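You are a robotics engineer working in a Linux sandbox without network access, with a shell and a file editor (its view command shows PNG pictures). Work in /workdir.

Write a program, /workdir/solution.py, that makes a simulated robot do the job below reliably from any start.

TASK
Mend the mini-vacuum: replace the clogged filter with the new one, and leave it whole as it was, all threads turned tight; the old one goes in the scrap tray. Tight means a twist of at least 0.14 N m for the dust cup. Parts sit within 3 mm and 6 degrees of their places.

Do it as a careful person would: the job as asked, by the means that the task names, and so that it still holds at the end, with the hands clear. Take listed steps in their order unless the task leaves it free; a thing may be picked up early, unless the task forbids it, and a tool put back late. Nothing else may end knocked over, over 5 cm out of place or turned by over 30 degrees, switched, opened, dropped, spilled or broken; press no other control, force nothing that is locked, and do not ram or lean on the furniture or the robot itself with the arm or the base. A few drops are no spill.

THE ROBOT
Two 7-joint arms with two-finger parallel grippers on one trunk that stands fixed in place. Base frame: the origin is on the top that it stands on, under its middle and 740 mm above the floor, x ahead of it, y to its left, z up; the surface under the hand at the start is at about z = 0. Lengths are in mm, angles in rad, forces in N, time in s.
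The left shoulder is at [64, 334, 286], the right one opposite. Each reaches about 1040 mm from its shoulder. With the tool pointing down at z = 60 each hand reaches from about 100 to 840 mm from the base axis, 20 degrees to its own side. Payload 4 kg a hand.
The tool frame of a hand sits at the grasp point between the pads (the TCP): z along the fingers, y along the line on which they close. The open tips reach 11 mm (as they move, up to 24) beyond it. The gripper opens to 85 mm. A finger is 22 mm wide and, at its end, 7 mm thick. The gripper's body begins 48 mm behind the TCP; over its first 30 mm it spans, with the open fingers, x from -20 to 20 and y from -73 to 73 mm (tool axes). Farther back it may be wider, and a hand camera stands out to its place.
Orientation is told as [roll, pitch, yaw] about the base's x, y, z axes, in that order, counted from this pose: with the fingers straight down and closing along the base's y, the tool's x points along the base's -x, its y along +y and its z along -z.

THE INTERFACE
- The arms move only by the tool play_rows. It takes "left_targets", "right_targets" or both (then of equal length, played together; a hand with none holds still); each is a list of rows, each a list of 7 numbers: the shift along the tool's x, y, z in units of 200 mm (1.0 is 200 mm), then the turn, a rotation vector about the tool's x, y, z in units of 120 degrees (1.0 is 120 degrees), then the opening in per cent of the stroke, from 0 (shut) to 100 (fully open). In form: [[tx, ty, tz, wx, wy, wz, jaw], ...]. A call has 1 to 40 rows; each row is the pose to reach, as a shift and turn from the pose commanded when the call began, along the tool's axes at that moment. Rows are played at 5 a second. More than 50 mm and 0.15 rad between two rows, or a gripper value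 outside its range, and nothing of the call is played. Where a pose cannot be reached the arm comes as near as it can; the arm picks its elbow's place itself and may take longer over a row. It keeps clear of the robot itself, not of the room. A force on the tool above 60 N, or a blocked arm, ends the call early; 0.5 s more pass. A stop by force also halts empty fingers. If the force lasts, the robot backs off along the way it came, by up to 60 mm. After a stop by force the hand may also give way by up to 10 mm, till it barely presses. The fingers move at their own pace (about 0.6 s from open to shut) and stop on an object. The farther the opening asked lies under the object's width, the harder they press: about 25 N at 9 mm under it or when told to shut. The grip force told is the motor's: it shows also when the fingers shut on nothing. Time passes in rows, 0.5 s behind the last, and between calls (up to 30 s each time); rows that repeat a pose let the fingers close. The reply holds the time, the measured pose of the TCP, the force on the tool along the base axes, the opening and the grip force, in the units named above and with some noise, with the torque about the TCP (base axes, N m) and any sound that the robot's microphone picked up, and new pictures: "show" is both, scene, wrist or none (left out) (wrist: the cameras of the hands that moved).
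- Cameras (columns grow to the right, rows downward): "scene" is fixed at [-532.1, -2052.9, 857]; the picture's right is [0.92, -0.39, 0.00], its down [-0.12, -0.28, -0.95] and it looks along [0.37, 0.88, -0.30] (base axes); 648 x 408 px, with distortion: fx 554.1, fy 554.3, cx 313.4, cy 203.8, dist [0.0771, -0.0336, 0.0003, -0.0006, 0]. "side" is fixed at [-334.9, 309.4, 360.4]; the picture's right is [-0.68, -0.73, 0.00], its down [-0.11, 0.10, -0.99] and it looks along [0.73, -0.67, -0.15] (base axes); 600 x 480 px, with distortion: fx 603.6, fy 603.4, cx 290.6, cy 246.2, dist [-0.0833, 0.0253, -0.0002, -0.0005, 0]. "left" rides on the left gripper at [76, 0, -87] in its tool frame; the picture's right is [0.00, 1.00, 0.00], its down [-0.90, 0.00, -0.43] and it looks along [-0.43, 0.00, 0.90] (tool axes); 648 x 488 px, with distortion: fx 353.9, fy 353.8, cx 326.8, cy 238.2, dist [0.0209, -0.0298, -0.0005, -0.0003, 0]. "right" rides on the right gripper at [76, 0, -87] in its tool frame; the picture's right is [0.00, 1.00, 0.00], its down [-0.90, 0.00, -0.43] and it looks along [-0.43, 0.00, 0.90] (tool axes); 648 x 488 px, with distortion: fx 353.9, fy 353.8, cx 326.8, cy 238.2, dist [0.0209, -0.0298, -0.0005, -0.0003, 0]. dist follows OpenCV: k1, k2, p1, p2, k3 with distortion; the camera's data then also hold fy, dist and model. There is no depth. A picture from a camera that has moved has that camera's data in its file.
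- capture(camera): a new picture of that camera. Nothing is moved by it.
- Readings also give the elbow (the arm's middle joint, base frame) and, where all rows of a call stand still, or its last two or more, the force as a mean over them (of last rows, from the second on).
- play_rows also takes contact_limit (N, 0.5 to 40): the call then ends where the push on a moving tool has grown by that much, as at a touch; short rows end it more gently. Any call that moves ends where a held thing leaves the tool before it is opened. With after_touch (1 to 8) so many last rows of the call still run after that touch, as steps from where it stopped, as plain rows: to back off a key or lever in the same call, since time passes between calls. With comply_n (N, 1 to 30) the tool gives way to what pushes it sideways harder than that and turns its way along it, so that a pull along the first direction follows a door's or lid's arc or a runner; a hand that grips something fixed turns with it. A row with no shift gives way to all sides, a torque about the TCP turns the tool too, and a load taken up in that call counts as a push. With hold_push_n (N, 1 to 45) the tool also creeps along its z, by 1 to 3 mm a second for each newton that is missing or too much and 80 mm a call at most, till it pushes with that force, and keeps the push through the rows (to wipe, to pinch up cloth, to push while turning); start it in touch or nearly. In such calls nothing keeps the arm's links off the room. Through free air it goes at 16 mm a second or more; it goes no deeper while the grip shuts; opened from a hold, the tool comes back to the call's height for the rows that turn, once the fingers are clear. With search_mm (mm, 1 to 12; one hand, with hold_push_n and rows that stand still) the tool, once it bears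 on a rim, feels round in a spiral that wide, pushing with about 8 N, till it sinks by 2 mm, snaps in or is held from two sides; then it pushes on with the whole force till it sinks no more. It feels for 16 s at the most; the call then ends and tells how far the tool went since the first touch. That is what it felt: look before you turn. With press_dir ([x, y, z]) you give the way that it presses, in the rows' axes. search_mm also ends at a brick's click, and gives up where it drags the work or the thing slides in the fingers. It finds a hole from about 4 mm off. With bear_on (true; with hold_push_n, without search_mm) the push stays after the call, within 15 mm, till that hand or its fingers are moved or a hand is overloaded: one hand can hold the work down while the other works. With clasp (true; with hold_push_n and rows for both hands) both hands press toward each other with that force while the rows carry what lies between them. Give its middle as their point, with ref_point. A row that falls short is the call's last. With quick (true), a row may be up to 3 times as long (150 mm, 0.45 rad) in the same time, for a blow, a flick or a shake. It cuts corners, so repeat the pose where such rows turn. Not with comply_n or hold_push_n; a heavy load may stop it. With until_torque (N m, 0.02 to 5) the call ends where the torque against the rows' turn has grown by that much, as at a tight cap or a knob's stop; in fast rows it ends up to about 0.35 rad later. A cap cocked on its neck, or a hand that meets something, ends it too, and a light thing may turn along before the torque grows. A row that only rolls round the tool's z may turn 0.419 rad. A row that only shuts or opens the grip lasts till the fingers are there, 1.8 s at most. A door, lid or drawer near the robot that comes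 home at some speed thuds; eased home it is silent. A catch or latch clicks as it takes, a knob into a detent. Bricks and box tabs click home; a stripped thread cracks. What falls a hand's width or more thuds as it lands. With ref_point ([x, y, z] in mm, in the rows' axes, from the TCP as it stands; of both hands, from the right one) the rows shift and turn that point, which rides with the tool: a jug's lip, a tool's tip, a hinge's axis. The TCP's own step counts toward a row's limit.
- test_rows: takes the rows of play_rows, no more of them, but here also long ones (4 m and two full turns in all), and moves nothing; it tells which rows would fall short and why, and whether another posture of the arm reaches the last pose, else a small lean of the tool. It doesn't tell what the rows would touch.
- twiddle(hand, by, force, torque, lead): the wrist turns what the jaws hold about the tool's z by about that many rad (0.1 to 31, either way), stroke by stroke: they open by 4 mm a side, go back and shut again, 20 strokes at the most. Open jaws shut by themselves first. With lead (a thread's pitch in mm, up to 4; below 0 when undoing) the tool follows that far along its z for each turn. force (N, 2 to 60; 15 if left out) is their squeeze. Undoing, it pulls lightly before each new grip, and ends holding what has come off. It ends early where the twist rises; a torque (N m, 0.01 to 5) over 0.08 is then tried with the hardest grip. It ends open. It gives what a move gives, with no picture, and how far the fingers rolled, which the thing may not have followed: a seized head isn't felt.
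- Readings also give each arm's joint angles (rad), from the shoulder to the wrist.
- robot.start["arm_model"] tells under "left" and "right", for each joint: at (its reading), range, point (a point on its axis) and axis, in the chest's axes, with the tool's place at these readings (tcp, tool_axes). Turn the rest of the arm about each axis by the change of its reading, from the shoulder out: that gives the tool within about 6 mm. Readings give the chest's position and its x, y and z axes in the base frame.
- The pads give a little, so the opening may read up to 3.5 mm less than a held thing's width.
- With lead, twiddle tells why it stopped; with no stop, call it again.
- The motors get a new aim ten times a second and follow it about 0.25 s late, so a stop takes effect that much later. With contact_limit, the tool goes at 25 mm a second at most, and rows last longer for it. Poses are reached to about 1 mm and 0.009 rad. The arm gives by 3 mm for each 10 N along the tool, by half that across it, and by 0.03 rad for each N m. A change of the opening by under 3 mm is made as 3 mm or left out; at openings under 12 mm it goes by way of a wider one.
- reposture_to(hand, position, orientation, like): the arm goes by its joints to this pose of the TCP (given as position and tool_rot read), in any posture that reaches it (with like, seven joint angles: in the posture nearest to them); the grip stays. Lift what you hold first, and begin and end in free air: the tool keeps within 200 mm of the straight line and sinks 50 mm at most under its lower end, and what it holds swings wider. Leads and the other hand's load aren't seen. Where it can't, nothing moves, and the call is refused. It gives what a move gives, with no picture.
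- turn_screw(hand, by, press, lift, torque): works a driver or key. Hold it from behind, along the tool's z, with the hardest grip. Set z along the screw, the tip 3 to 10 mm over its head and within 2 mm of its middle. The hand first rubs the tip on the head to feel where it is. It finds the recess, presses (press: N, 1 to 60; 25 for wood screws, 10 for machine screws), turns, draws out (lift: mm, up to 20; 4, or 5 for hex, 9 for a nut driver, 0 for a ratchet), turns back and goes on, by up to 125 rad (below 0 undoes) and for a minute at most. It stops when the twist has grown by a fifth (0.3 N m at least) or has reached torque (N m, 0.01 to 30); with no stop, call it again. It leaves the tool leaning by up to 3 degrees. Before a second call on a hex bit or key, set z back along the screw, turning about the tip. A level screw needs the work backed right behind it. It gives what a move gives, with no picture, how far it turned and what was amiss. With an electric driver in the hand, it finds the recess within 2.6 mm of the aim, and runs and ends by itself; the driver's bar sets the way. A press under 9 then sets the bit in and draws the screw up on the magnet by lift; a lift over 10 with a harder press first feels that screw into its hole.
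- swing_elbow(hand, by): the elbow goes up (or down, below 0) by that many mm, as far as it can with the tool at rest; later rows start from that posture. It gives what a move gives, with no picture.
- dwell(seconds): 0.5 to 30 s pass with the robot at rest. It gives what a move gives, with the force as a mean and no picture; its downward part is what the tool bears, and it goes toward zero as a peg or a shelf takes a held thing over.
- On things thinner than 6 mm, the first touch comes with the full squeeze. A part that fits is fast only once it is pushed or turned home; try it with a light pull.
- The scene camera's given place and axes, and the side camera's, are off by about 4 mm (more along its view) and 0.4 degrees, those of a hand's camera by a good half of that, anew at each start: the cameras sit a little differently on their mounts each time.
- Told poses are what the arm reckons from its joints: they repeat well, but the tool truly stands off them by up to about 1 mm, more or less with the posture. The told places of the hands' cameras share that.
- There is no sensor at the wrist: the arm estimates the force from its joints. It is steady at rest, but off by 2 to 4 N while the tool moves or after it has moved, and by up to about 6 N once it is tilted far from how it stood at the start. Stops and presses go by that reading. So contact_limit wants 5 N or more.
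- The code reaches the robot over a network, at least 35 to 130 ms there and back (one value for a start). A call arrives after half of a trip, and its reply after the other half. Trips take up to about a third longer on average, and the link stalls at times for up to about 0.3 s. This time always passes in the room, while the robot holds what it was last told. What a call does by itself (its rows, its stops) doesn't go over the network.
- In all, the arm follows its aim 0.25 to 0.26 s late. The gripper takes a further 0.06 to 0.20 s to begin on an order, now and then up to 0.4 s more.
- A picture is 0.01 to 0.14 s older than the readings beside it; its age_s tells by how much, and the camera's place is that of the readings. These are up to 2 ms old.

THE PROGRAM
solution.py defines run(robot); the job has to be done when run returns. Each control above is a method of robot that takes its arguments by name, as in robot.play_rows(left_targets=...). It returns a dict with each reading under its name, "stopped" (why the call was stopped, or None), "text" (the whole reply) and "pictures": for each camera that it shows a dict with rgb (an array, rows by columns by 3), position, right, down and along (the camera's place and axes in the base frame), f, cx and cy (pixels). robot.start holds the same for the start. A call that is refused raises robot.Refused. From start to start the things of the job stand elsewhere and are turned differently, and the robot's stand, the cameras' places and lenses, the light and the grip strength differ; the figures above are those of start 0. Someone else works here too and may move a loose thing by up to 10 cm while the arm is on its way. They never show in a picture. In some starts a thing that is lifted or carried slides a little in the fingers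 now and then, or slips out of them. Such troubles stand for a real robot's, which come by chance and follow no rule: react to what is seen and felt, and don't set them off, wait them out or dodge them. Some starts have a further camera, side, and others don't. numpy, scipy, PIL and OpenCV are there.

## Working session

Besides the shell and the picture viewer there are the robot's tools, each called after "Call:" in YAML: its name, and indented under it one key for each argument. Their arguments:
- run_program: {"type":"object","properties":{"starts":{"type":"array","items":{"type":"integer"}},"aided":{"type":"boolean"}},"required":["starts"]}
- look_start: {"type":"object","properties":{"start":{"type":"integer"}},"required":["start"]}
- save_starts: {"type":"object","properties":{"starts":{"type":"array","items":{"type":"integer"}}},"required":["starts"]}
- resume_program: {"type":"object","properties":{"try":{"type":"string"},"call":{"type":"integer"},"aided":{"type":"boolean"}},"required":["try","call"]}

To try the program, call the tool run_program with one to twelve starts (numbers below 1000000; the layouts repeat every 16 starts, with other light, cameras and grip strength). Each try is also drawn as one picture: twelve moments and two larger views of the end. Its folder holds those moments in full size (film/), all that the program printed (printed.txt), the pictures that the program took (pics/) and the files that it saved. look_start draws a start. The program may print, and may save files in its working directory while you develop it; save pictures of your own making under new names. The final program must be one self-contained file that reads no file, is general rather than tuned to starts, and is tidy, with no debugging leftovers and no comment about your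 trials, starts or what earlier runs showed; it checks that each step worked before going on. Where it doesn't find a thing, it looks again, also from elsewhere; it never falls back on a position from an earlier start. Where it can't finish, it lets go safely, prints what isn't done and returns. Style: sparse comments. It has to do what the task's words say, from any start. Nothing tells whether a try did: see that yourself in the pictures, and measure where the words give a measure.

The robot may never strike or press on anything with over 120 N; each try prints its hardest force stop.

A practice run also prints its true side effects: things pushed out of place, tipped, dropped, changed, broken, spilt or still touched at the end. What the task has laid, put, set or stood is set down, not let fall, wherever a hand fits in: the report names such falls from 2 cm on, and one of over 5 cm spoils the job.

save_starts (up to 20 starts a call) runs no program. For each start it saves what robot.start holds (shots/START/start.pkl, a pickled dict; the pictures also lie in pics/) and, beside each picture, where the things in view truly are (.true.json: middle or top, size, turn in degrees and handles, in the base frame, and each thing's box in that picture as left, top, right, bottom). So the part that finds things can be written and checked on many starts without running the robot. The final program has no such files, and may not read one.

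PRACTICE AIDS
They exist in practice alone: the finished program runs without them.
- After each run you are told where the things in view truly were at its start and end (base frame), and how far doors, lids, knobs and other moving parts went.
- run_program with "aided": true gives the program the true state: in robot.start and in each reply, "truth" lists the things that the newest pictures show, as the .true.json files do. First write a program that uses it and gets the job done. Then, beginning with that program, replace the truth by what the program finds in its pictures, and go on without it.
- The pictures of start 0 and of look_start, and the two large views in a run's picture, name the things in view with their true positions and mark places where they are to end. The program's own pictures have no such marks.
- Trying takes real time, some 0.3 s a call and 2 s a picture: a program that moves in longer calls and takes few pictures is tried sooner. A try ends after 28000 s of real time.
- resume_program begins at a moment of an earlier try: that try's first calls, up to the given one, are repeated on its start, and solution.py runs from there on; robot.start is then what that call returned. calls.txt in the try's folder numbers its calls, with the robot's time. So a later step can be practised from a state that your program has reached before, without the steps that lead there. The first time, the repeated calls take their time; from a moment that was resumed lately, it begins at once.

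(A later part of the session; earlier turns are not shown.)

```bash
cd /workdir; cat src/plan.py src/parts.py src/eyes.py
```

```text
YAWS = np.arange(0, 360, 6) * DEG
TILTS = np.array([0, 10, -10, 20, -20, 30, -30, 40, -40, 50, -50]) * DEG
PICK_UP_TILT = -50 * DEG


def spread(points, yaws, tilts):
    """All poses with these TCP points, yaws and tilts."""
    points = np.atleast_2d(points)
    index, yaw, tilt = (each.ravel() for each in np.meshgrid(np.arange(len(points)), yaws, tilts, indexing="ij"))
    return np.c_[points[index], yaw, tilt]


def slant(in_hand):
    """The tilt of the hand at which a part, held that way, is upright."""
    return np.arctan2(-in_hand[1][0], -in_hand[1][2])


def carrying(feet, yaws, in_hand, lean=0.0):
    """Poses that bring the foot of a held part to these points, with its axis leaning this far toward the yaws."""
    poses = np.c_[feet, yaws, np.full(len(feet), wrap(slant(in_hand) - lean))]
    poses[:, :3] -= axes(poses) @ in_hand[0]
    return poses


def tip_height(poses, opening):
    return poses[..., 2] - fingertip(opening) * np.cos(poses[..., 4]) - 11 * abs(np.sin(poses[..., 4]))


class Planner:
    """What is known of the workplace, and the choice of poses in it."""

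    def __init__(self, robot):
        self.left, self.right = Hand(robot, "left"), Hand(robot, "right")
        self.eyes = Eyes(robot, self.right)
        self.cup = Part("dust cup", CUP_LOOK, 28, 86, CUP_SEAT, 85, nozzle=45)
        self.shroud = Part("mesh shroud", SHROUD_LOOK, 21.5, 60, 118, 42)
        self.sleeve = Part("foam sleeve", sleeve_look(), 17.5, 44, 118, 38)
        self.old = Part("clogged filter", filter_look("tan", "brown", 1), 13, 60, 110, 50)
        self.new = Part("new filter", filter_look("white", "pale", 0.7), 13, 60, 110, 50)
        self.parts = [self.cup, self.shroud, self.sleeve, self.old, self.new]
        self.stand = self.tray = self.held = self.in_hand = None
        self.taken_spots = []

    def settle(self, part, foot, axis):
        """Note where a part is and what it rests on."""
        if part is self.sleeve and axis[2] < -0.5:
            foot, axis = foot + part.height * axis, -axis
        part.foot, part.axis = foot, axis
        if axis[2] > 0.99 and np.linalg.norm(foot[:2] - self.stand) < 6 and abs(foot[2] - part.seat) < 3.5:
            part.place, part.foot, part.axis = STAND, np.r_[foot[:2], part.seat], UP
        elif part.middle[2] > part.length / 2 + 12:
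            part.place = PERCHED
        elif self.tray is not None and tray_solid(self.tray)(part.middle * [1, 1, 0]) < -10:
            part.place = TRAY
        else:
            part.place = TABLE

    def things(self, without=(), motor=True):
        """The solids of the vacuum, the tray and the parts."""
        foot = np.r_[self.stand, 0]
        found = [cylinder(foot, 24, NECK), cylinder(foot, 28, 118)] if motor else []
        if self.tray is not None:
            found.append(tray_solid(self.tray, hollow=True))
        return found + [solid for part in self.parts if part.place and part not in without for solid in part.solids()]

    def solids(self, hand, without=(), other_arm=True, motor=True):
        """All that a hand has to keep clear of."""
        other = self.left if hand is self.right else self.right
        found = trunk() + [cylinder(hand.shoulder * [1, 1, 0], 57, 330)]
        if other_arm:
            found.append(balls(*other.body(other.pose, other.opening)))
        if self.stand is None:
            return found + [block((400, -200), (500, 900, 268))]
        return found + bench(self.stand) + self.taken_spots + self.things([self.held, *without], motor)

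    def rate(self, poses, opening, solids, least=5.0):
        """Cost of working at each pose, coming down from above; infinite where it won't do."""
        hand = self.right
        cost = np.maximum(hand.strain(poses), hand.strain(raised(poses, GATE)))
        cost[abs(poses[:, 4]) > 62 * DEG] = np.inf
        fine = np.flatnonzero(np.isfinite(cost))
        for batch in np.array_split(fine, len(fine) // 500 + 1):
            room = np.min([clearance(hand, raised(poses[batch], up), opening, solids) for up in (0, 40, GATE)], 0)
            cost[batch] += np.where(room < least, np.inf, 3 * np.exp(-np.maximum(room - least, 0) / 9))
        return cost + 2 * poses[:, 4] ** 2 + 0.8 * (abs(poses[:, 4]) > 0.1)

    def rate_on_stand(self, part, poses):
        """Cost of poses on the vacuum's axis, where the fingers work close to the neck."""
        stack = [other for other in self.parts if other.place == STAND] + [part]
        cost = self.rate(poses, part.gape, self.solids(self.right, stack, motor=False), least=0)
        return np.where(tip_height(poses, 2 * part.radius) > NECK + 1, cost, np.inf)

    def grasps(self, part):
        """Poses to grip a part at, with their cost."""
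        rise = part.axis[2]
        heading = np.arctan2(part.axis[1], part.axis[0])
        yaws = YAWS if abs(rise) > 0.99 else [heading, heading + np.pi]
        along = part.grip if rise > 0.6 else part.height - part.grip if rise < -0.6 else 0.65 * part.height
        poses = spread(part.foot + along * part.axis, yaws, [0] if part is self.cup and part.place == STAND else TILTS)
        back = -axes(poses)[:, :, 2]
        aside = np.c_[unit(back - (back @ part.axis)[:, None] * part.axis), np.zeros((len(poses), 2))]
        if rise > 0.6:
            shallow = (poses + 7 * aside)[poses[:, 4] > 0.5]
            extra, poses = np.r_[np.zeros(len(poses)), np.full(len(shallow), 1.5)], np.vstack([poses, shallow])
        else:
            extra, poses = 0, poses + max(27 - part.radius, 8) * aside
        poses = self.right.unwound(poses)
        if np.linalg.norm(part.middle[:2] - self.stand) < 25:
            cost = self.rate_on_stand(part, poses)
        else:
            cost = self.rate(poses, part.gape, self.solids(self.right, [part]), least=5 if rise > 0.99 else 2)
        return poses, np.where(clearance(self.right, poses, part.gape, part.solids()) > 0, cost + extra, np.inf)

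    def free_spots(self, part, reach):
        """Spots of bare table with this much room, and how much each would crowd what is needed later."""
        spots = grid(self.stand + (10, -30), 182, 14)
        apart = np.min([solid(spots + 8 * UP) for solid in self.solids(self.right, [part])], 0)
        apart = np.minimum(apart, tray_solid(self.tray)(spots)) - reach
        keep = (apart > 14) & self.eyes.bare(spots, reach + 2)
        spots, crowding = spots[keep], 2 * np.exp(-apart[keep] / 20)
        needed = [(other.foot, 9 if other is self.new else 3) for other in self.parts if other.place and other is not part]
        for place, weight in needed + [(self.tray, 5)]:
            crowding += weight * np.exp(-np.linalg.norm(spots[:, :2] - place[:2], axis=1) / 55)
        return spots, crowding

    def placings(self, part, place, in_hand):
        """Poses that set a part, held that way, down in a place, with their cost."""
        hand, yaws, least = self.right, YAWS, 5
        lean = 90 * DEG * np.round(slant(in_hand) / (90 * DEG)) if place == TRAY and abs(slant(in_hand)) > 1 else 0.0
        if place == STAND:
            spots, extra = np.r_[self.stand, part.seat][None], [0]
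        elif place == TRAY:
            offsets = np.array([(x, y) for x in (0, -14, 14, -27, 27) for y in (0, -16, 16) if not lean or abs(x) + abs(y) < 15])
            spots = np.r_[self.tray[:2], TRAY_FLOOR] + offsets @ level(self.tray[2] + np.array([0, np.pi / 2]))
            extra = np.linalg.norm(offsets, axis=1) / 30
        else:
            spots, extra = self.free_spots(part, part.radius if place == TABLE else part.length / 2)
            yaws, least = YAWS[::4], 10 if place == TABLE else 2
            lean = 0.0 if place == TABLE else np.copysign(90 * DEG, slant(in_hand))
        spots, yaws, extra = np.repeat(spots, len(yaws), 0), np.tile(yaws, len(spots)), np.repeat(extra, len(yaws))
        ups = np.sin(lean) * level(yaws) + np.cos(lean) * UP
        feet = spots + (part.radius * abs(np.sin(lean)) + part.length / 2 * abs(np.cos(lean))) * UP - part.length / 2 * ups
        poses = hand.unwound(carrying(feet, yaws, in_hand, lean))
        if place == STAND:
            return poses, self.rate_on_stand(part, poses)
        solids = self.solids(hand, [part])
        if place == FLAT:
            again = np.c_[feet + 0.65 * part.height * ups + 14 * UP, np.arctan2(ups[:, 1], ups[:, 0]), 0 * yaws + PICK_UP_TILT]
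            extra = extra + self.rate(hand.unwound(again), part.gape, solids)
        return poses, self.rate(poses, part.gape, solids, least) + extra

    def choose_grasp(self, part, place):
        """Grasps with their cost, which includes that of setting the part down in its next place."""
        poses, cost = self.grasps(part)
        tools = axes(poses)
        feet, ups = np.einsum("nij,ni->nj", tools, part.foot - poses[:, :3]), part.axis @ tools
        kinds = np.unique(np.c_[feet[:, ::2] / 4, ups[:, ::2] * 12].round() + 0.0, axis=0, return_inverse=True)[1].ravel()
        total, tried = np.full(len(poses), np.inf), set()
        for i in np.argsort(cost):
            if np.isinf(cost[i]) or np.isfinite(total).any() and cost[i] > cost[total.argmin()] + 1.5:
                break
            if kinds[i] not in tried:
                tried.add(kinds[i])
                same = kinds == kinds[i]
                total[same] = cost[same] + self.placings(part, place, (feet[i], ups[i]))[1].min(initial=np.inf)
        return poses, total

    def resting(self, part, centre):
        """Placements on the table or in the tray in which a part may be: upright, upside down, lying."""
        solids = self.solids(self.right, [part], other_arm=False)
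        for step, axis in ((4, UP), (4, -UP), (7, None)):
            spots = grid(centre, 280, step)
            spots = spots[np.min([solid(spots + part.radius * UP) for solid in solids], 0) > 0.3 * part.radius]
            if self.tray is not None:
                spots[tray_solid(self.tray)(spots) < 0, 2] = TRAY_FLOOR
            if axis is None:
                spots, ways = headed(spots + part.radius * UP, np.arange(0, 360, 15))
                yield spots - part.length / 2 * ways, ways
            else:
                yield spots + part.length * (axis[2] < 0) * UP, axis

    def perching(self, part):
        """Placements on top of the motor unit, straight or askew."""
        dice = np.random.default_rng(2)
        ups = unit(UP + dice.normal(size=(20000, 3)) * dice.uniform(0, 0.5, (20000, 1)))
        feet = np.c_[self.stand + dice.normal(size=(20000, 2)) * 6, part.seat + dice.uniform(0, 60, 20000)]
        return feet, ups


STAND, TABLE, FLAT, TRAY, HAND, PERCHED = "stand", "table", "flat", "tray", "hand", "perched"
CUP_SEAT, NECK, TRAY_FLOOR = 118.0, 129.0, 4.0
PITCH, TURNS = 4.0, 1.5
SLEEVE_WIDTH = 35.1

CUP_LOOK = Lathe((0, 131, 0, None, 0), (8, 131, 0, "dark", 0), (16.2, 100, 0, "dark", 0.5), (16.2, 87.5, 0.3, "dark", 0),
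                 (28.2, 77.3, 1.5, None, 0.3), (28.2, 17, 0.5, None, 0.3), (28.2, 0, 0.5, None, 0),
                 (25, 0, 0.3, None, 0), (0, 0, 0, None, 0))
SHROUD_LOOK = Lathe((0, 60, 0, "orange", 0), (19.6, 60, 1, None, 0), (21.5, 58, 1, "orange", 1), (21.5, 50, 1, None, 0.7),
                    (21.5, 8, 0.5, None, 0), (21.5, 0, 1, None, 0), (19.5, 0, 0.3, None, 0), (0, 0, 0, None, 0))
MOTOR_LOOK = Lathe((11, 110, 0, None, 0), (11, 117.6, 1, "dark", 0), (22, 118, 0.3, "dark", 0), (22, 129, 1, None, 0),
                   (24.3, 129, 1, "dark", 0), (24.4, 118, 1, None, 0), (28, 118, 1, "white", 0.5), (28, 80, 0, None, 0))


def sleeve_look(width=SLEEVE_WIDTH):
    return Lathe((0, 44, 0, None, 0), (13.6, 44, 1, "blue", 0), (17.55, 44, 1, "blue", 1), (17.55, 0, 1, "blue", 0),
                 (13.6, 0, 1, None, 0), (0, 0, 0, None, 0), squash=min(width / SLEEVE_WIDTH, 1))


def filter_look(cap, pleats, contrast):
    return Lathe((0, 60, 0, cap, 0), (11.7, 60, 1, None, 0), (13.1, 58.6, 0.7, None, 0), (13, 55, 0.7, pleats, contrast),
                 (13, 12, 0.4, None, 0), (13, 8, 0.7, None, 0), (10.7, 8, 0, None, 0.5), (10.7, 0, 0.7, cap, 0),
                 (0, 0, 0, None, 0))


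@dataclass(eq=False)
class Part:
    """A round part: its look and measures, and where it was last seen; without a place it has to be sought."""
    name: str
    look: Lathe
    radius: float
    height: float
    seat: float
    grip: float
    nozzle: float = 0.0
    foot: np.ndarray = None
    axis: np.ndarray = None
    place: str = None
    spin: float = 0.0

    @property
    def length(self):
        return self.height + self.nozzle

    @property
    def gape(self):
        return 2 * self.radius + 18

    @property
    def middle(self):
        return self.foot + self.length / 2 * self.axis

    def solids(self):
        shapes = [cylinder(self.foot, self.radius, self.height, self.axis)]
        return shapes + ([cylinder(self.foot, 16, self.length, self.axis)] if self.nozzle else [])

    def load(self, foot, axis):
        """Balls along the part."""
        heights = np.linspace(self.radius * 0.7, self.length - self.radius * 0.7, 5)
        return np.c_[foot + heights[:, None] * axis, np.where(heights < self.height, self.radius * 1.15, 20)]


def bench(stand):
    """The stand, and keep-out volumes round its work strip: other stations, leaflets and the wall."""
    x, y = stand
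    foot = np.array([x, y, 0.0])
    return [cylinder(foot, 46, 14), cylinder(foot, 38, 52), block(stand, (132, 26, 14)),
            block((x + 40, y + 350), (320, 396, 58)), block((x + 80, y + 209), (178, 80, 88)),
            block((x, y - 435), (400, 400, 58)), block((x + 105, y - 460), (193, 430, 268), ramp=True),
            block((x + 290, y + 170), (193, 1040, 268), ramp=True), block((x + 550, y), (200, 3000, 2000))]


def trunk():
    mast = unit(np.array([-0.25, 0.0, 1.0]))
    return [cylinder(np.zeros(3), 56, 130), cylinder(90 * UP, 45, 900, mast)]


def tray_solid(tray, hollow=False):
    return block(tray[:2], (122, 102, 31), tray[2], hollow=hollow)


def grid(centre, reach, step, z=0.0):
    x, y = np.meshgrid(*[np.arange(-reach, reach + 1, step)] * 2)
    return np.c_[centre[0] + x.ravel(), centre[1] + y.ravel(), np.full(x.size, z)]


def headed(points, degrees):
    """Each point with each of these level directions."""
    return np.repeat(points, len(degrees), 0), np.tile(level(degrees * DEG), (len(points), 1))


def disc(feet, radius):
    """Points on the table round each foot."""
    ring = level(np.arange(0, 360, 24) * DEG) * radius
    return feet[:, None] * [1, 1, 0] + np.vstack([ring, ring * 0.55])


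class Eyes:
    """What the camera of a hand finds."""

    def __init__(self, robot, hand):
        self.robot, self.hand = robot, hand
        picture = robot.start["pictures"][hand.side]
        self.mount = (picture["position"] - hand.pose[:3]) @ hand.rotation, hand.rotation.T @ camera_axes(picture)
        self.white, self.error = None, np.zeros(6)
        self.table_views = []

    def shot(self):
        hand = self.hand
        view = View(self.robot.capture(camera=hand.side)["pictures"][hand.side], self.mount, hand.pose[:3], hand.opening)
        view.correct(self.error)
        return view

    def develop(self, views):
        if self.white is None:
            self.white = table_colour([view.picture for view in views])
        for view in views:
            view.develop(self.white)
        return views

    def look(self):
        return self.develop([self.shot()])[0]

    def calibrate(self, views, part):
        """Find how the camera sits on its mount, from views of one upright part from all sides; returns its score."""
        mark = part.foot + 77 * UP
        for reach in (5, 2):
            pixels = [view.project(fit([view], part.look, part.foot, UP, reach * LEVEL)[0] + 77 * UP) for view in views]

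            def misses(guess):
                point, off = np.r_[guess[6:], mark[2]], []
                for view, pixel in zip(views, pixels):
                    view.correct(guess[:6])
                    off += list((view.project(point) - pixel) * np.linalg.norm(view.eye - point) / view.picture["f"])
                return np.r_[np.array(off) / 0.4, guess[:3] / 2.2, guess[3:6] / (0.17 * DEG)]

            best = least_squares(misses, np.r_[self.error, part.foot[:2]], loss="soft_l1",
                                 x_scale=[1, 1, 1, 0.003, 0.003, 0.003, 1, 1]).x
            self.error, part.foot = best[:6], np.r_[best[6:], part.foot[2]]
            for view in views:
                view.correct(self.error)
        return likeness(views, part.look, part.foot[None], UP[None])[0]

    def find_tray(self, views, centre):
        foot, way, score = search(views, TrayLook(), *headed(grid(centre, 300, 12), np.arange(0, 180, 12)))
        return np.r_[foot[:2], np.arctan2(way[1], way[0])] if score > 0.5 else None

    def check_tray(self, view, tray, screens):
        """The tray's place as this view shows it, or None if it is not about where it was."""
        foot, way, score = fit([view], TrayLook(), np.r_[tray[:2], 0], level(tray[2]), 6 * LEVEL, [0.06 * UP], None, screens)
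        return np.r_[foot[:2], np.arctan2(way[1], way[0])] if score > 0.45 else None

    def bare(self, feet, radius):
        """Whether bare table was seen all round each foot."""
        points = disc(feet, radius)
        seen = [sample(view.colour("table") * view.clear, view.project(points)) for view in self.table_views]
        return (np.sort(seen, 0)[-min(2, len(seen))] > 0.3).mean(1) > 0.9

    def still_bare(self, view, foot, radius, screens):
        points = disc(foot[None], radius)
        pixels = view.project(points)
        seen = in_sight(view, points, pixels, screens)
        return (seen * (sample(view.colour("table"), pixels) < 0.02)).sum() < 0.3 * seen.sum() + 2

    def in_hand(self, view, look, held):
        """Foot and axis of a held part in the tool frame, and the score; it may have slid since last seen."""
        x, y, z = view.tool.T
        guess = view.tcp + view.tool @ held[0], view.tool @ held[1]
        foot, up, score = fit([view], look, *guess, np.array([1.5 * x, y, 1.5 * z]), [1.2 * DEG * y], view.tcp)
        slid = fit([view], look, *guess, np.array([6 * x, y, 10 * z]), [10 * DEG * y], view.tcp)
        if slid[2] > score + 0.06:
            foot, up, score = slid
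        return ((foot - view.tcp) @ view.tool, up @ view.tool), score
```

```bash
cd /workdir; cat src/dev.py; for k in 9 118; do echo == $k; grep -E "^   |^Try|^Not|REF" runs/033_start$k/log.txt | cut -c1-170 | tail -45 | head -32; done
```

```text
# ---------------- dev shim
import json as _json, time as _time, traceback as _tb, sys as _sys, os as _os
DROPS=False
_f1=lambda v:' '.join(f'{x:.1f}' for x in v); _f2=lambda v:' '.join(f'{x:.2f}' for x in v)
class _Log:
    def __init__(s, robot):
        s._r=robot; s.start=robot.start; s.Refused=robot.Refused; s.n=0; s.shots={}; s.was={}; s.t=0; s.job=None; s.drop=None; s.takes=0
    def __getattr__(s, name):
        f=getattr(s._r,name)
        def g(**kw):
            who=[]; fr=_sys._getframe(1)
            while fr is not None and len(who)<12:
                if fr.f_code.co_name not in('play','move','call','g','w','run','shot','look','<listcomp>','<lambda>','can_follow','<module>','_run') and fr.f_code.co_filename==_sys._getframe(0).f_code.co_filename: who.append(fr.f_code.co_name)
                fr=fr.f_back
            who='<'.join(who[:2])
            if s.drop and name=='play_rows' and 'right_targets' in kw and s.job.held and s.job.held.name.startswith(s.drop[0][0]) and s.takes>=s.drop[0][1] and who.startswith(s.drop[0][2]):
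                rows=kw['right_targets']; k=max(1,int(len(rows)*s.drop[0][3])); s.drop.pop(0); print('INJECTED drop at row',k,'of',len(rows),who)
                f(right_targets=[r[:6]+[r[6] if i<k-1 else 100] for i,r in enumerate(rows[:k+1])]); s.n+=2
                r=f(right_targets=[[0,0,0,0,0,0,rows[0][6]]]*2); r['stopped']='the held thing left the tool' if rows[0][6]==0 else None
                if rows[0][6]: s.job.right.read(r); s.job.lose_held()
            else:
                try: r=f(**kw)
                except s.Refused as e:
                    print(f'REFUSED {name} {who}: {e}'); raise
                s.n+=1
            if name=='capture':
                s.shots[s.n]={'who':who,'truth':r.get('truth'),'cam':kw['camera'],'reply':s.last,'error':list(s.job.eyes.error)}
                ch=[]
                for t in r.get('truth') or []:
                    if 'centre' not in t: continue
                    o=s.was.get(t['name']); s.was[t['name']]=t
                    if o is not None and (np.abs(np.subtract(o['centre'],t['centre'])).max()>1.5 or abs(o['tilt']-t['tilt'])>1) and 'cloth' not in t['name'] and ('nozzle' not in t['name'] or t['tilt']>3):
                        ch.append(f"{t['name']} {[int(x) for x in t['centre']]} y{t['yaw']:.0f} t{t['tilt']}")
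                print(f'{s.n} PIC#{len(s.shots)-1} {who}', '; '.join(ch))
            elif name=='test_rows':
                if 'fall short' in r['text']: print(f"{s.n} test {who}: {r['text'][:200]}")
            else:
                h=kw.get('hand') or ('left' if 'left_targets' in kw else 'right'); s.t=r['t']
                s.last={k:v for k,v in r.items() if k.startswith(('left_','right_'))}
                if name=='twiddle': print('   keys',[k for k in r if not k.startswith(('left_','right_'))])
                extra=[x for x in r['text'].split('\n') if not x.startswith(('left_','right_','chest','t:')) and 'joints allow' not in x]
                print(f"{s.n} t{r['t']:.0f} {h[0].upper()} {'' if name=='play_rows' else name} {who} p[{_f1(r[h+'_position'])}] r[{_f2(r[h+'_tool_rot'])}] F[{_f1(r[h+'_ft_force'])}] o{r[h+'_opening']} ff{r[h+'_finger_force']} q7 {r[h+'_joint angles'][6]:.1f}", *[x.replace('the force on the tool changed by as much as was asked','TOUCH').split('; the commanded pose')[0] for x in extra])
            return r
        return g
_L=None; _scores=[]
def _spy(owner,name,after):
    f=owner[name] if isinstance(owner,dict) else getattr(owner,name)
    def w(*a,**k):
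        n=len(_scores); r=None
        try: r=f(*a,**k); return r
        finally:
            try: after(a,r,_scores[n:])
            except Exception as e: print('   spy',name,repr(e))
    owner.__setitem__(name,w) if isinstance(owner,dict) else setattr(owner,name,w)
def _err(p):
    t=_L.was.get(p.name)
    if p.foot is None: return 'none'
    o=f'{p.place} at[{_f1(p.foot)}]'+(f' ax[{_f2(p.axis)}]' if p.axis[2]<.9999 else '')
    if t is None: return o
    return o+f" err[{_f1(p.foot+p.axis*(50 if p.nozzle else p.height/2)-t['centre'])}] t{t['tilt']}"
_spy(globals(),'fit',lambda a,r,s:_scores.append(r[2]))
_spy(globals(),'search',lambda a,r,s:print('   search',len(a[2]),f'{r[2]:.2f}',r[0] is not None and _f1(r[0])+' | '+_f2(r[1])))
_spy(Eyes,'calibrate',lambda a,r,s:print(f'   calib {r:.2f}',_f1(a[0].error*[1,1,1,57.3,57.3,57.3]),_f1(a[2].foot)))
_spy(Job,'locate',lambda a,r,s:print('   locate',a[1].name,_f2(s),_err(a[1])))
_spy(Job,'find',lambda a,r,s:print('   find',a[1].name,r,_err(a[1])))
_spy(Job,'watch_held',lambda a,r,s:print('   held',a[0].held and a[0].held.name,_f2(s),f'in[{_f1(a[0].in_hand[0])}] slant{slant(a[0].in_hand)/DEG:.1f}',a[0].held and _err(a[0].held)))
_spy(Job,'sight_seat',lambda a,r,s:print('   seat',_f2(s),r and _f1(r[1]),r and _f1(r[0]-r[1])))
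for _n in('insert','slip_over'): _spy(Job,_n,lambda a,r,s:print('   insert',a[0].held and a[0].held.name,r,'off',a[0].held and _f1(a[0].right.pose[:3]+a[0].right.rotation@a[0].in_hand[0]-np.r_[a[-1],a[0].held.seat])))
_spy(Job,'lower',lambda a,r,s:print('   lower',r,'off',_f1(a[0].right.pose[:3]-a[1][:3])))
_spy(Job,'twist',lambda a,r,s:print(f'   twist {a[1]/DEG:.0f} -> {r/DEG:.0f}'))
_spy(Job,'grasp',lambda a,r,s:setattr(_L,'takes',_L.takes+1))
_spy(Job,'__init__',lambda a,r,s:setattr(_L,'job',a[0]))
_run=run
def run(robot):
    global _L
    _L=L=_Log(robot); t0=_time.time(); c0=_time.process_time(); out=_sys.stdout; _sys.stdout=open('log.txt','w',1); err=''
    if DROPS:
        dice=np.random.default_rng(); L.drop=DROPS(dice); print('   plan',L.drop)
    try: _run(L)
    except Exception as e:
        _tb.print_exc(file=_sys.stdout); err=repr(e)[:150]
    _json.dump(L.shots,open('shots.json','w')); _json.dump([x.tolist() for x in L.job.eyes.mount],open('mount.json','w'))
    _sys.stdout.close(); _sys.stdout=out
    said=[x.strip().replace('Trying again: ','')[:70] for x in open('log.txt') if x.startswith(('Try','Not','Done','INJ'))]
    print(f'calls {L.n} sim {L.t:.0f} real {_time.time()-t0:.0f} cpu {_time.process_time()-c0:.0f}',err,' | '.join(x[:5] if x[:4]=='Done' else x for x in said[-6:]))
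== 9
   locate dust cup 0.83 table at[379.3 -285.8 0.0] err[-0.7 0.2 0.0] t0
   locate mesh shroud 1.01 stand at[229.6 -200.0 118.0] err[-0.4 -0.0 0.0] t0
   locate mesh shroud 0.88 stand at[229.9 -199.8 118.0] err[-0.1 0.2 0.0] t0
   held mesh shroud 0.48 0.48 in[-0.1 -0.2 42.7] slant0.7 hand at[229.2 -199.6 202.1] err[-0.9 0.2 -0.9] t0
   held mesh shroud 0.73 0.73 in[-0.3 -0.2 42.8] slant0.6 hand at[365.8 -103.2 85.4] err[-0.1 -0.2 -0.6] t0
   lower True off -0.3 0.4 -0.5
   locate mesh shroud 0.92 table at[365.5 -102.4 0.0] err[-0.5 -0.4 0.0] t0
   locate foam sleeve 0.91 stand at[230.0 -199.1 118.0] err[-0.0 0.9 0.0] t0
   locate foam sleeve 0.93 stand at[230.4 -199.2 118.0] err[0.4 0.8 0.0] t0
   held foam sleeve 0.93 0.94 in[5.3 -0.0 38.1] slant9.3 hand at[229.3 -200.5 202.9] err[-0.4 -0.4 -1.1] t0
   held foam sleeve 0.95 0.95 in[5.2 -0.0 38.0] slant9.1 hand at[99.2 -103.6 84.6] err[0.4 -0.6 -1.4] t1
   lower True off 0.5 0.3 -0.7
   locate foam sleeve 1.21 table at[100.0 -102.2 0.0] err[-0.0 -0.2 0.0] t0
   locate clogged filter 0.79 stand at[229.8 -200.2 110.0] err[-0.2 -0.2 0.0] t0
   locate clogged filter 0.79 stand at[229.8 -199.9 110.0] err[-0.2 0.1 0.0] t0
   held clogged filter 0.83 0.83 in[7.7 -0.1 50.6] slant9.9 hand at[228.6 -200.6 193.9] err[-1.3 -0.5 -1.1] t0
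   held clogged filter 0.73 0.73 in[7.7 -0.1 50.7] slant9.9 hand at[278.4 -349.6 89.5] err[-0.5 0.2 -0.5] t0
   lower True off 0.4 0.8 -1.0
   locate clogged filter 0.76 tray at[279.1 -348.2 4.0] err[-0.9 -0.2 0.0] t0
   locate new filter 0.78 table at[309.1 -180.8 0.0] err[0.1 0.2 0.0] t0
   locate new filter 0.80 table at[309.2 -180.8 0.0] err[0.2 0.2 0.0] t0
   held new filter 0.62 0.62 in[0.2 -0.1 50.8] slant0.7 hand at[308.6 -180.6 84.9] err[-0.3 0.2 -0.0] t0
   held new filter 0.62 0.62 in[-0.2 -0.1 51.0] slant0.5 hand at[208.3 -215.3 194.9] err[-0.5 -0.2 -1.0] t1
   seat 0.50 229.4 -199.8 0.0 0.0
   insert new filter True off 0.4 0.2 -0.8
   locate new filter 0.85 stand at[230.2 -199.4 110.0] err[0.2 -0.4 0.0] t0
   locate foam sleeve 1.19 table at[100.3 -102.2 0.0] err[0.3 -0.2 0.0] t0
   locate foam sleeve 1.11 table at[100.3 -102.0 0.0] err[0.3 0.0 0.0] t0
   held foam sleeve 0.98 0.98 in[4.8 -0.0 39.1] slant9.2 hand at[99.1 -104.1 84.2] err[0.2 -0.9 -0.8] t0
   held foam sleeve 0.97 0.97 in[4.3 0.0 39.9] slant9.4 hand at[210.9 -213.6 202.2] err[-1.0 -0.7 -1.8] t1
   locate new filter 0.79 stand at[230.4 -199.3 110.0] err[0.4 -0.3 0.0] t0
   seat 0.79 230.4 -199.3 0.0 0.0
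== 118
   locate dust cup 0.86 table at[466.2 -313.3 0.0] err[0.2 0.7 0.0] t0
   locate mesh shroud 0.97 stand at[330.3 -199.1 118.0] err[0.3 0.9 0.0] t0
   locate mesh shroud 0.95 stand at[330.7 -199.5 118.0] err[0.7 0.5 0.0] t0
   held mesh shroud 0.54 0.54 in[0.2 -0.1 42.3] slant0.3 hand at[330.1 -200.3 203.2] err[-0.0 0.7 -0.8] t0
   held mesh shroud 0.45 0.46 in[0.1 0.0 42.3] slant0.2 hand at[452.3 -117.5 84.1] err[0.4 0.4 -0.9] t0
   lower True off -0.1 -0.1 -0.7
   locate mesh shroud 0.90 table at[452.4 -117.2 0.0] err[0.4 0.8 0.0] t0
   locate foam sleeve 0.97 stand at[331.0 -199.2 118.0] err[1.0 0.8 0.0] t0
   locate foam sleeve 0.92 stand at[330.9 -199.0 118.0] err[0.9 1.0 0.0] t0
   held foam sleeve 0.95 0.96 in[-1.0 0.0 38.3] slant-0.5 hand at[330.4 -199.4 202.7] err[0.6 0.8 -1.3] t0
   held foam sleeve 0.95 0.96 in[-1.2 0.1 38.3] slant-0.8 hand at[158.1 -47.8 84.7] err[0.4 0.2 -1.3] t0
   lower True off 0.3 0.3 -1.0
   locate foam sleeve 1.21 table at[158.6 -47.2 0.0] err[-0.4 0.8 0.0] t0
   locate clogged filter 0.84 stand at[330.7 -200.1 110.0] err[0.7 -0.1 0.0] t0
   locate clogged filter 0.86 stand at[330.8 -199.2 110.0] err[0.8 0.8 0.0] t0
   held clogged filter 0.74 0.74 in[-1.0 -0.1 50.8] slant-0.2 hand at[329.6 -199.5 194.7] err[0.6 0.5 -0.3] t0
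   held clogged filter 0.77 0.77 in[-0.9 0.0 50.8] slant-0.1 hand at[331.4 -357.2 88.5] err[0.3 -0.2 -1.5] t0
   lower True off 0.4 0.1 -1.0
   locate clogged filter 0.82 tray at[331.2 -357.2 4.0] err[0.2 -0.2 0.0] t0
   locate new filter 0.80 table at[188.0 -391.8 0.0] err[-0.0 0.2 0.0] t0
   locate new filter 0.68 table at[187.9 -393.2 0.0] err[-0.1 -1.2 0.0] t0
   held new filter 0.71 0.72 in[24.1 -0.0 43.7] slant30.0 hand at[187.9 -392.3 85.3] err[-0.1 -0.3 -0.7] t0
   held new filter 0.74 0.74 in[24.7 0.2 43.6] slant30.0 hand at[336.4 -197.0 194.4] err[0.4 1.0 -0.6] t0
   seat 0.66 330.3 -199.5 0.0 0.0
   insert new filter True off 0.2 0.1 -0.9
   locate new filter 0.96 stand at[329.7 -199.5 110.0] err[-0.3 0.5 0.0] t0
   locate foam sleeve 1.20 table at[158.7 -47.3 0.0] err[-0.3 0.7 0.0] t0
   locate foam sleeve 1.12 table at[159.1 -47.2 0.0] err[0.1 0.8 0.0] t0
   held foam sleeve 1.01 1.01 in[-1.2 0.0 39.2] slant-1.0 hand at[158.1 -47.8 84.1] err[-0.6 0.3 -0.9] t0
   held foam sleeve 1.01 1.01 in[-1.4 0.0 39.5] slant-1.0 hand at[300.0 -212.9 202.5] err[0.1 0.2 -1.5] t1
   locate new filter 0.72 stand at[330.8 -199.1 110.0] err[0.8 0.9 0.0] t0
   seat 0.72 330.8 -199.1 0.0 0.0
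```

```bash
cd /workdir; for k in 9 118; do echo == $k; cut -c1-220 runs/033_start$k/log.txt | grep -n -A32 -E "^14[0-9] " | tail -48 | head -34; done
```

```text
== 9
159:140 t236 R  travel<go_above p[213.0 -212.5 242.2] r[-0.01 -0.16 -2.52] F[-0.6 1.5 1.1] o32.8 ff1.2 q7 0.0
160:141 PIC#35 watch_held<fit_on foam sleeve [212, -213, 226] y-85 t1
161-   held foam sleeve 0.97 0.97 in[4.3 0.0 39.9] slant9.4 hand at[210.9 -213.6 202.2] err[-1.0 -0.7 -1.8] t1
162-   locate new filter 0.79 stand at[230.4 -199.3 110.0] err[0.4 -0.3 0.0] t0
163-   seat 0.79 230.4 -199.3 0.0 0.0
164:142 t239 R  slip_over<fit_on p[220.6 -206.7 218.8] r[0.00 0.14 -2.52] F[-0.4 2.0 2.2] o32.4 ff0.8 q7 0.0
165:143 t242 R  slip_over<fit_on p[233.1 -197.4 201.3] r[0.00 -0.16 -2.52] F[-0.3 1.4 3.7] o32.8 ff2.2 q7 -0.0 stopped in row 15 (right hand): the held thing left the tool
166:144 t243 R  slip_over<fit_on p[232.5 -197.7 190.7] r[-0.00 -0.17 -2.52] F[0.2 2.1 3.9] o32.8 ff2.5 q7 -0.0
167:145 PIC#36 watch_held<slip_over foam sleeve [236, -196, 188] y-85 t19
168-   held foam sleeve 0.22 0.64 in[-0.2 -0.0 26.0] slant-7.3 hand at[228.7 -200.3 165.1] ax[0.24 0.17 0.96] err[-2.0 -0.6 -1.8] t19
169-   insert foam sleeve False off -1.6 -0.9 47.1
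170-Trying again: the foam sleeve does not go home.
171:146 t246 R  rise<recover p[231.8 -197.9 242.3] r[-0.00 -0.16 -2.52] F[0.0 0.2 0.0] o35.6 ff13.6 q7 -0.0
172-Trying again: there is no clear way for the right hand.
173-Trying again: there is no clear way for the right hand.
174-Trying again: there is no clear way for the right hand.
175-Trying again: there is no clear way for the right hand.
176-Trying again: there is no clear way for the right hand.
177-Trying again: there is no clear way for the right hand.
178-Trying again: there is no clear way for the right hand.
179-Trying again: there is no clear way for the right hand.
180-Trying again: there is no clear way for the right hand.
181:147 t251 R  put_down_anyhow<retire p[232.5 -197.9 185.5] r[-0.00 -0.16 -2.52] F[-1.4 1.0 0.8] o35.6 ff13.6 q7 -0.0 stopped in row 16 (right hand): TOUCH
182:148 t252 R  grip<let_go p[232.5 -197.9 185.5] r[-0.00 -0.16 -2.52] F[-1.3 1.0 1.0] o52.8 ff0.1 q7 -0.0
183:149 t254 R  rise<let_go p[231.7 -198.3 242.4] r[-0.00 -0.16 -2.52] F[0.2 1.6 -1.0] o52.8 ff0.0 q7 -0.0
184-150 t254 R  grip<clear_right p[231.8 -198.2 242.7] r[-0.00 -0.16 -2.52] F[-0.1 1.9 -0.9] o52.8 ff0.1 q7 -0.0
185-151 t256 R  rise<clear_right p[232.3 -198.3 329.8] r[-0.00 -0.16 -2.52] F[-1.2 1.2 -1.0] o52.8 ff0.0 q7 0.0
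186-Not finished, because there is no clear way for the right hand.
187-The dust cup is at: table.
188-The mesh shroud is at: table.
189-The foam sleeve is at: perched.
190-The clogged filter is at: tray.
191-The new filter is at: stand.
== 118
159:140 t251 R  travel<go_above p[300.7 -212.4 242.0] r[0.00 0.01 -2.73] F[-0.1 -0.5 -1.3] o32.8 ff1.8 q7 -0.0
160:141 PIC#35 watch_held<fit_on foam sleeve [300, -213, 226] y-97 t1
161-   held foam sleeve 1.01 1.01 in[-1.4 0.0 39.5] slant-1.0 hand at[300.0 -212.9 202.5] err[0.1 0.2 -1.5] t1
162-   locate new filter 0.72 stand at[330.8 -199.1 110.0] err[0.8 0.9 0.0] t0
163-   seat 0.72 330.8 -199.1 0.0 0.0
164:142 t254 R  slip_over<fit_on p[345.3 -192.3 217.3] r[0.00 -0.28 -2.72] F[0.8 -0.9 -0.3] o32.8 ff1.0 q7 0.0
165:143 t257 R  slip_over<fit_on p[331.7 -198.8 199.4] r[0.00 0.02 -2.72] F[-0.3 -0.9 2.2] o33.3 ff3.0 q7 -0.0 stopped in row 16 (right hand): the held thing left the tool
166:144 t259 R  slip_over<fit_on p[331.8 -198.9 191.0] r[0.00 0.02 -2.72] F[0.6 -0.3 1.2] o33.6 ff3.7 q7 -0.0
167:145 PIC#36 watch_held<slip_over foam sleeve [334, -198, 185] y-95 t12
168-   held foam sleeve 0.36 0.91 in[-2.6 0.3 28.5] slant-13.2 hand at[330.0 -200.1 162.5] ax[0.19 0.09 0.98] err[0.3 -0.1 -1.0] t12
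169-   insert foam sleeve False off -0.8 -1.0 44.5
170-Trying again: the foam sleeve does not go home.
171:146 t261 R  rise<recover p[330.9 -198.9 242.4] r[0.00 0.02 -2.72] F[0.9 -1.6 -1.6] o33.6 ff3.8 q7 -0.0
172-Trying again: there is no clear way for the right hand.
173-Trying again: there is no clear way for the right hand.
174-Trying again: there is no clear way for the right hand.
175-Trying again: there is no clear way for the right hand.
176-Trying again: there is no clear way for the right hand.
177-Trying again: there is no clear way for the right hand.
178-Trying again: there is no clear way for the right hand.
179-Trying again: there is no clear way for the right hand.
180-Trying again: there is no clear way for the right hand.
181:147 t266 R  put_down_anyhow<retire p[332.1 -199.3 186.6] r[0.00 0.02 -2.72] F[0.1 -1.3 -2.1] o33.9 ff4.2 q7 -0.0 stopped in row 16 (right hand): TOUCH
182:148 t267 R  grip<let_go p[331.3 -198.4 186.6] r[0.00 0.02 -2.72] F[-0.1 -1.3 -2.2] o52.8 ff0.0 q7 -0.0
183:149 t269 R  rise<let_go p[331.4 -199.3 242.8] r[0.00 0.02 -2.72] F[0.2 -0.6 -1.0] o52.8 ff0.0 q7 -0.0
184-150 t270 R  grip<clear_right p[331.6 -199.3 242.4] r[0.00 0.02 -2.72] F[0.2 -0.8 -1.0] o52.8 ff0.1 q7 -0.0
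185-151 t272 R  rise<clear_right p[331.0 -199.3 329.7] r[0.00 0.02 -2.72] F[0.1 -1.3 -0.8] o52.8 ff0.1 q7 -0.0
186-Not finished, because there is no clear way for the right hand.
187-The dust cup is at: table.
188-The mesh shroud is at: table.
189-The foam sleeve is at: perched.
190-The clogged filter is at: tray.
191-The new filter is at: stand.
```

```bash
cd /workdir; for k in 0 7 2; do echo == $k; grep -E "slip_over|held foam|insert foam|grip_lightly" runs/033_start$k/log.txt | cut -c1-200 | tail -12; done; ls runs/033_start118/pics | tail -3; cat src/exp.py
```

```text
== 0
   held foam sleeve 1.01 1.02 in[-0.7 0.3 37.4] slant-0.4 hand at[230.3 -201.1 204.0] err[0.5 0.1 1.0] t0
   held foam sleeve 0.91 0.91 in[-0.6 0.2 37.0] slant-0.8 hand at[184.1 -104.3 84.8] err[0.1 -0.2 0.8] t1
136 t239 R  grip<grip_lightly p[184.7 -104.0 38.1] r[-0.01 0.00 -1.89] F[0.5 1.9 2.1] o33.2 ff1.0 q7 -0.2
   held foam sleeve 0.90 0.90 in[-1.1 0.1 37.6] slant-1.2 hand at[184.0 -105.1 85.5] err[0.2 0.2 0.5] t0
   held foam sleeve 1.06 1.06 in[-1.2 0.2 37.7] slant-1.1 hand at[201.6 -216.8 202.8] err[-0.4 -0.7 -0.2] t1
143 t249 R  slip_over<fit_on p[242.1 -192.3 215.8] r[-0.00 -0.28 -2.62] F[-0.5 0.5 0.4] o33.2 ff1.2 q7 -0.1
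144 t254 R  slip_over<fit_on p[230.4 -198.9 187.5] r[-0.00 0.02 -2.62] F[0.6 1.0 2.2] o34.8 ff4.0 q7 -0.1
145 PIC#36 watch_held<slip_over foam sleeve [230, -199, 172] y-84 t1
   held foam sleeve 1.01 1.01 in[-1.0 0.1 37.5] slant-1.0 hand at[230.1 -199.1 149.9] err[0.1 -0.2 -0.0] t1
146 t257 R  slip_over<fit_on p[230.9 -198.9 155.6] r[-0.00 0.02 -2.62] F[-1.7 1.7 2.6] o35.2 ff6.6 q7 -0.1
   insert foam sleeve True off 0.6 0.6 0.1
== 7
   held foam sleeve 0.92 0.92 in[0.2 0.1 37.2] slant-0.5 hand at[279.1 -299.7 204.1] err[0.4 0.3 0.1] t0
   held foam sleeve 0.98 0.98 in[0.2 0.1 37.2] slant-0.6 hand at[415.0 -301.6 84.5] err[0.1 0.4 0.5] t1
136 t229 R  grip<grip_lightly p[415.5 -301.1 37.7] r[0.00 0.00 2.51] F[0.5 0.4 2.8] o32.9 ff1.2 q7 -0.6
   held foam sleeve 1.00 1.00 in[-0.4 0.1 37.2] slant-0.8 hand at[415.1 -300.9 86.3] err[-0.7 -0.1 0.3] t0
   held foam sleeve 0.91 0.91 in[-0.5 -0.0 37.2] slant-1.1 hand at[246.0 -302.3 202.5] err[0.3 0.7 0.5] t0
143 t238 R  slip_over<fit_on p[294.4 -297.8 216.2] r[0.00 -0.28 -3.04] F[1.1 1.3 1.2] o32.9 ff0.8 q7 0.0
144 t243 R  slip_over<fit_on p[280.2 -299.8 187.6] r[0.00 0.02 -3.04] F[1.1 0.8 3.2] o34.8 ff4.6 q7 -0.0
145 PIC#36 watch_held<slip_over foam sleeve [281, -300, 172] y-92 t0
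   held foam sleeve 0.90 0.90 in[-0.6 0.2 36.9] slant-1.8 hand at[280.3 -300.0 150.7] err[-0.5 0.0 0.7] t0
146 t245 R  slip_over<fit_on p[280.4 -299.1 154.7] r[0.00 0.02 -3.04] F[0.3 1.9 5.0] o35.2 ff6.4 q7 -0.0
   insert foam sleeve True off 0.4 -0.2 -0.2
== 2
   held foam sleeve 1.01 1.02 in[-1.5 -0.2 39.2] slant-0.7 hand at[230.1 -200.6 202.6] err[0.4 -0.4 -1.4] t0
   held foam sleeve 1.02 1.02 in[-1.8 -0.1 39.4] slant-0.9 hand at[366.1 -230.2 83.8] err[0.3 -1.2 -2.2] t1
136 t227 R  grip<grip_lightly p[367.2 -229.9 37.7] r[0.00 0.00 -2.83] F[-0.3 2.2 0.0] o33.2 ff1.5 q7 -0.2
   held foam sleeve 0.99 0.99 in[-0.8 -0.1 39.3] slant-1.1 hand at[366.3 -229.7 83.5] ax[0.02 0.00 1.00] err[0.7 -0.7 -1.5] t0
   held foam sleeve 0.98 0.99 in[-0.4 -0.2 41.2] slant-1.1 hand at[206.0 -222.8 201.4] err[0.2 0.1 0.4] t1
143 t237 R  slip_over<fit_on p[243.0 -190.6 219.4] r[0.00 -0.28 -2.41] F[1.4 -0.4 1.1] o33.2 ff1.7 q7 -0.0
144 t241 R  slip_over<fit_on p[231.7 -200.8 191.2] r[0.00 0.02 -2.41] F[-0.1 0.1 0.3] o34.0 ff2.3 q7 0.1
145 PIC#36 watch_held<slip_over foam sleeve [232, -200, 166] y-63 t1
   held foam sleeve 0.48 0.98 in[0.6 -0.1 48.1] slant-0.8 hand at[232.6 -199.6 143.1] err[0.6 0.3 -0.9] t1
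146 t243 R  slip_over<fit_on p[232.5 -200.4 165.6] r[0.00 0.02 -2.41] F[0.0 0.5 2.7] o34.4 ff4.9 q7 0.1
   insert foam sleeve True off 1.7 1.2 -0.5
168_right.png
173_right.json
173_right.png

def _run(robot):
    job = Job(robot); R=job.right; E=job.eyes
    E.white=np.array([145.,147,141]); E.error=np.array([-1.21,3.647,0.019,-0.002,-0.00143,0]); E.mount=(np.array([76.37,0,-86.2]),E.mount[1])
    job.stand=np.array([280.0,-249.9]); job.tray=np.array([412.1,-343,1.61])
    job.settle(job.new,np.array([280.5,-249,110]),UP); S=job.sleeve
    job.settle(S,np.array([418,-152,0]),UP)
    def sync():
        R.aim=R.pose.copy(); R.aim_rotation=R.rotation
    def watch():
        job.held_look=sleeve_look((1,min(1,R.opening/35.1))); return job.watch_held()
    for jaw,dx,dy,L in [(30.5,0,0,.3),(29,0,0,.3),(29,0,1.5,-.3),(25,0,0,.3),(0,0,0,.3),(0,0,1,-.3)]:
      try:
        print('   offset',jaw,dx,dy,L); sync()
        R.jaw=53; p=R.unwound(np.r_[S.foot[:2],40,-1.78,0]); job.travel(R,raised(p,GATE)); job.locate(S,[E.look()]); job.gate=125; p[:2]=S.foot[:2]
        R.move(p,step=8,rest=1); R.grip(jaw); job.held=S; S.place=HAND; job.in_hand=((S.foot-R.pose[:3])@R.rotation*[1,0,1],-UP)
        job.rise()
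        p=R.unwound(carrying(np.r_[job.stand,203][None],np.array([-2.82]),job.in_hand))[0]
        job.travel(R,shifted(p,30*level(p[3]))); v=watch(); f=job.sight_seat(v)
        u=level(p[3]); w=level(p[3]+np.pi/2); top=np.r_[f[:2],170]; u=u*np.sign(L)
        def at(du,z,lean,off):
            return carrying((top+off+du*u+z*UP)[None],p[3:4],job.in_hand,lean)[0]
        off=dx*u+dy*w
        q=at(3,10,L,off); R.move(q,rest=1,step=8); R.trim(q)
        stops=[at(3,2,L,off),at(1,0.5,L,off),at(-1,0,L,off),at(-1,-3,L/2,off),at(-0.7,-6,0,off),at(0,-20,0,off)]
        poses=np.vstack([np.linspace(a,b,n+1)[1:] for a,b,n in zip([q]+stops,stops,(3,2,2,3,3,4))])
        stop=R.play(poses,contact_limit=8); watch()
        if S.foot[2]<160:
            R.move(at(0,-50,0,0*off),step=4,contact_limit=8); watch(); R.grip(53); R.move(at(0,-52,0,0*off)); R.grip(0)
            job.in_hand=(np.array([0,0,job.in_hand[0][2]]),-UP)
        R.move(raised(R.aim,250-R.aim[2]),step=6); watch(); sync()
        q=R.unwound(carrying(np.array([[419.,-153,0]]),np.array([-1.78]),job.in_hand))[0]
        job.travel(R,raised(q,GATE)); job.gate=q[2]+GATE; job.lower(q); job.let_go(); job.settle(S,S.foot*[1,1,0],UP)
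      except Trouble as e:
        print('   ',e); job.held=None; job.settle(S,np.array([418,-152,0]),UP); R.grip(53); job.gate=250; job.rise()
```

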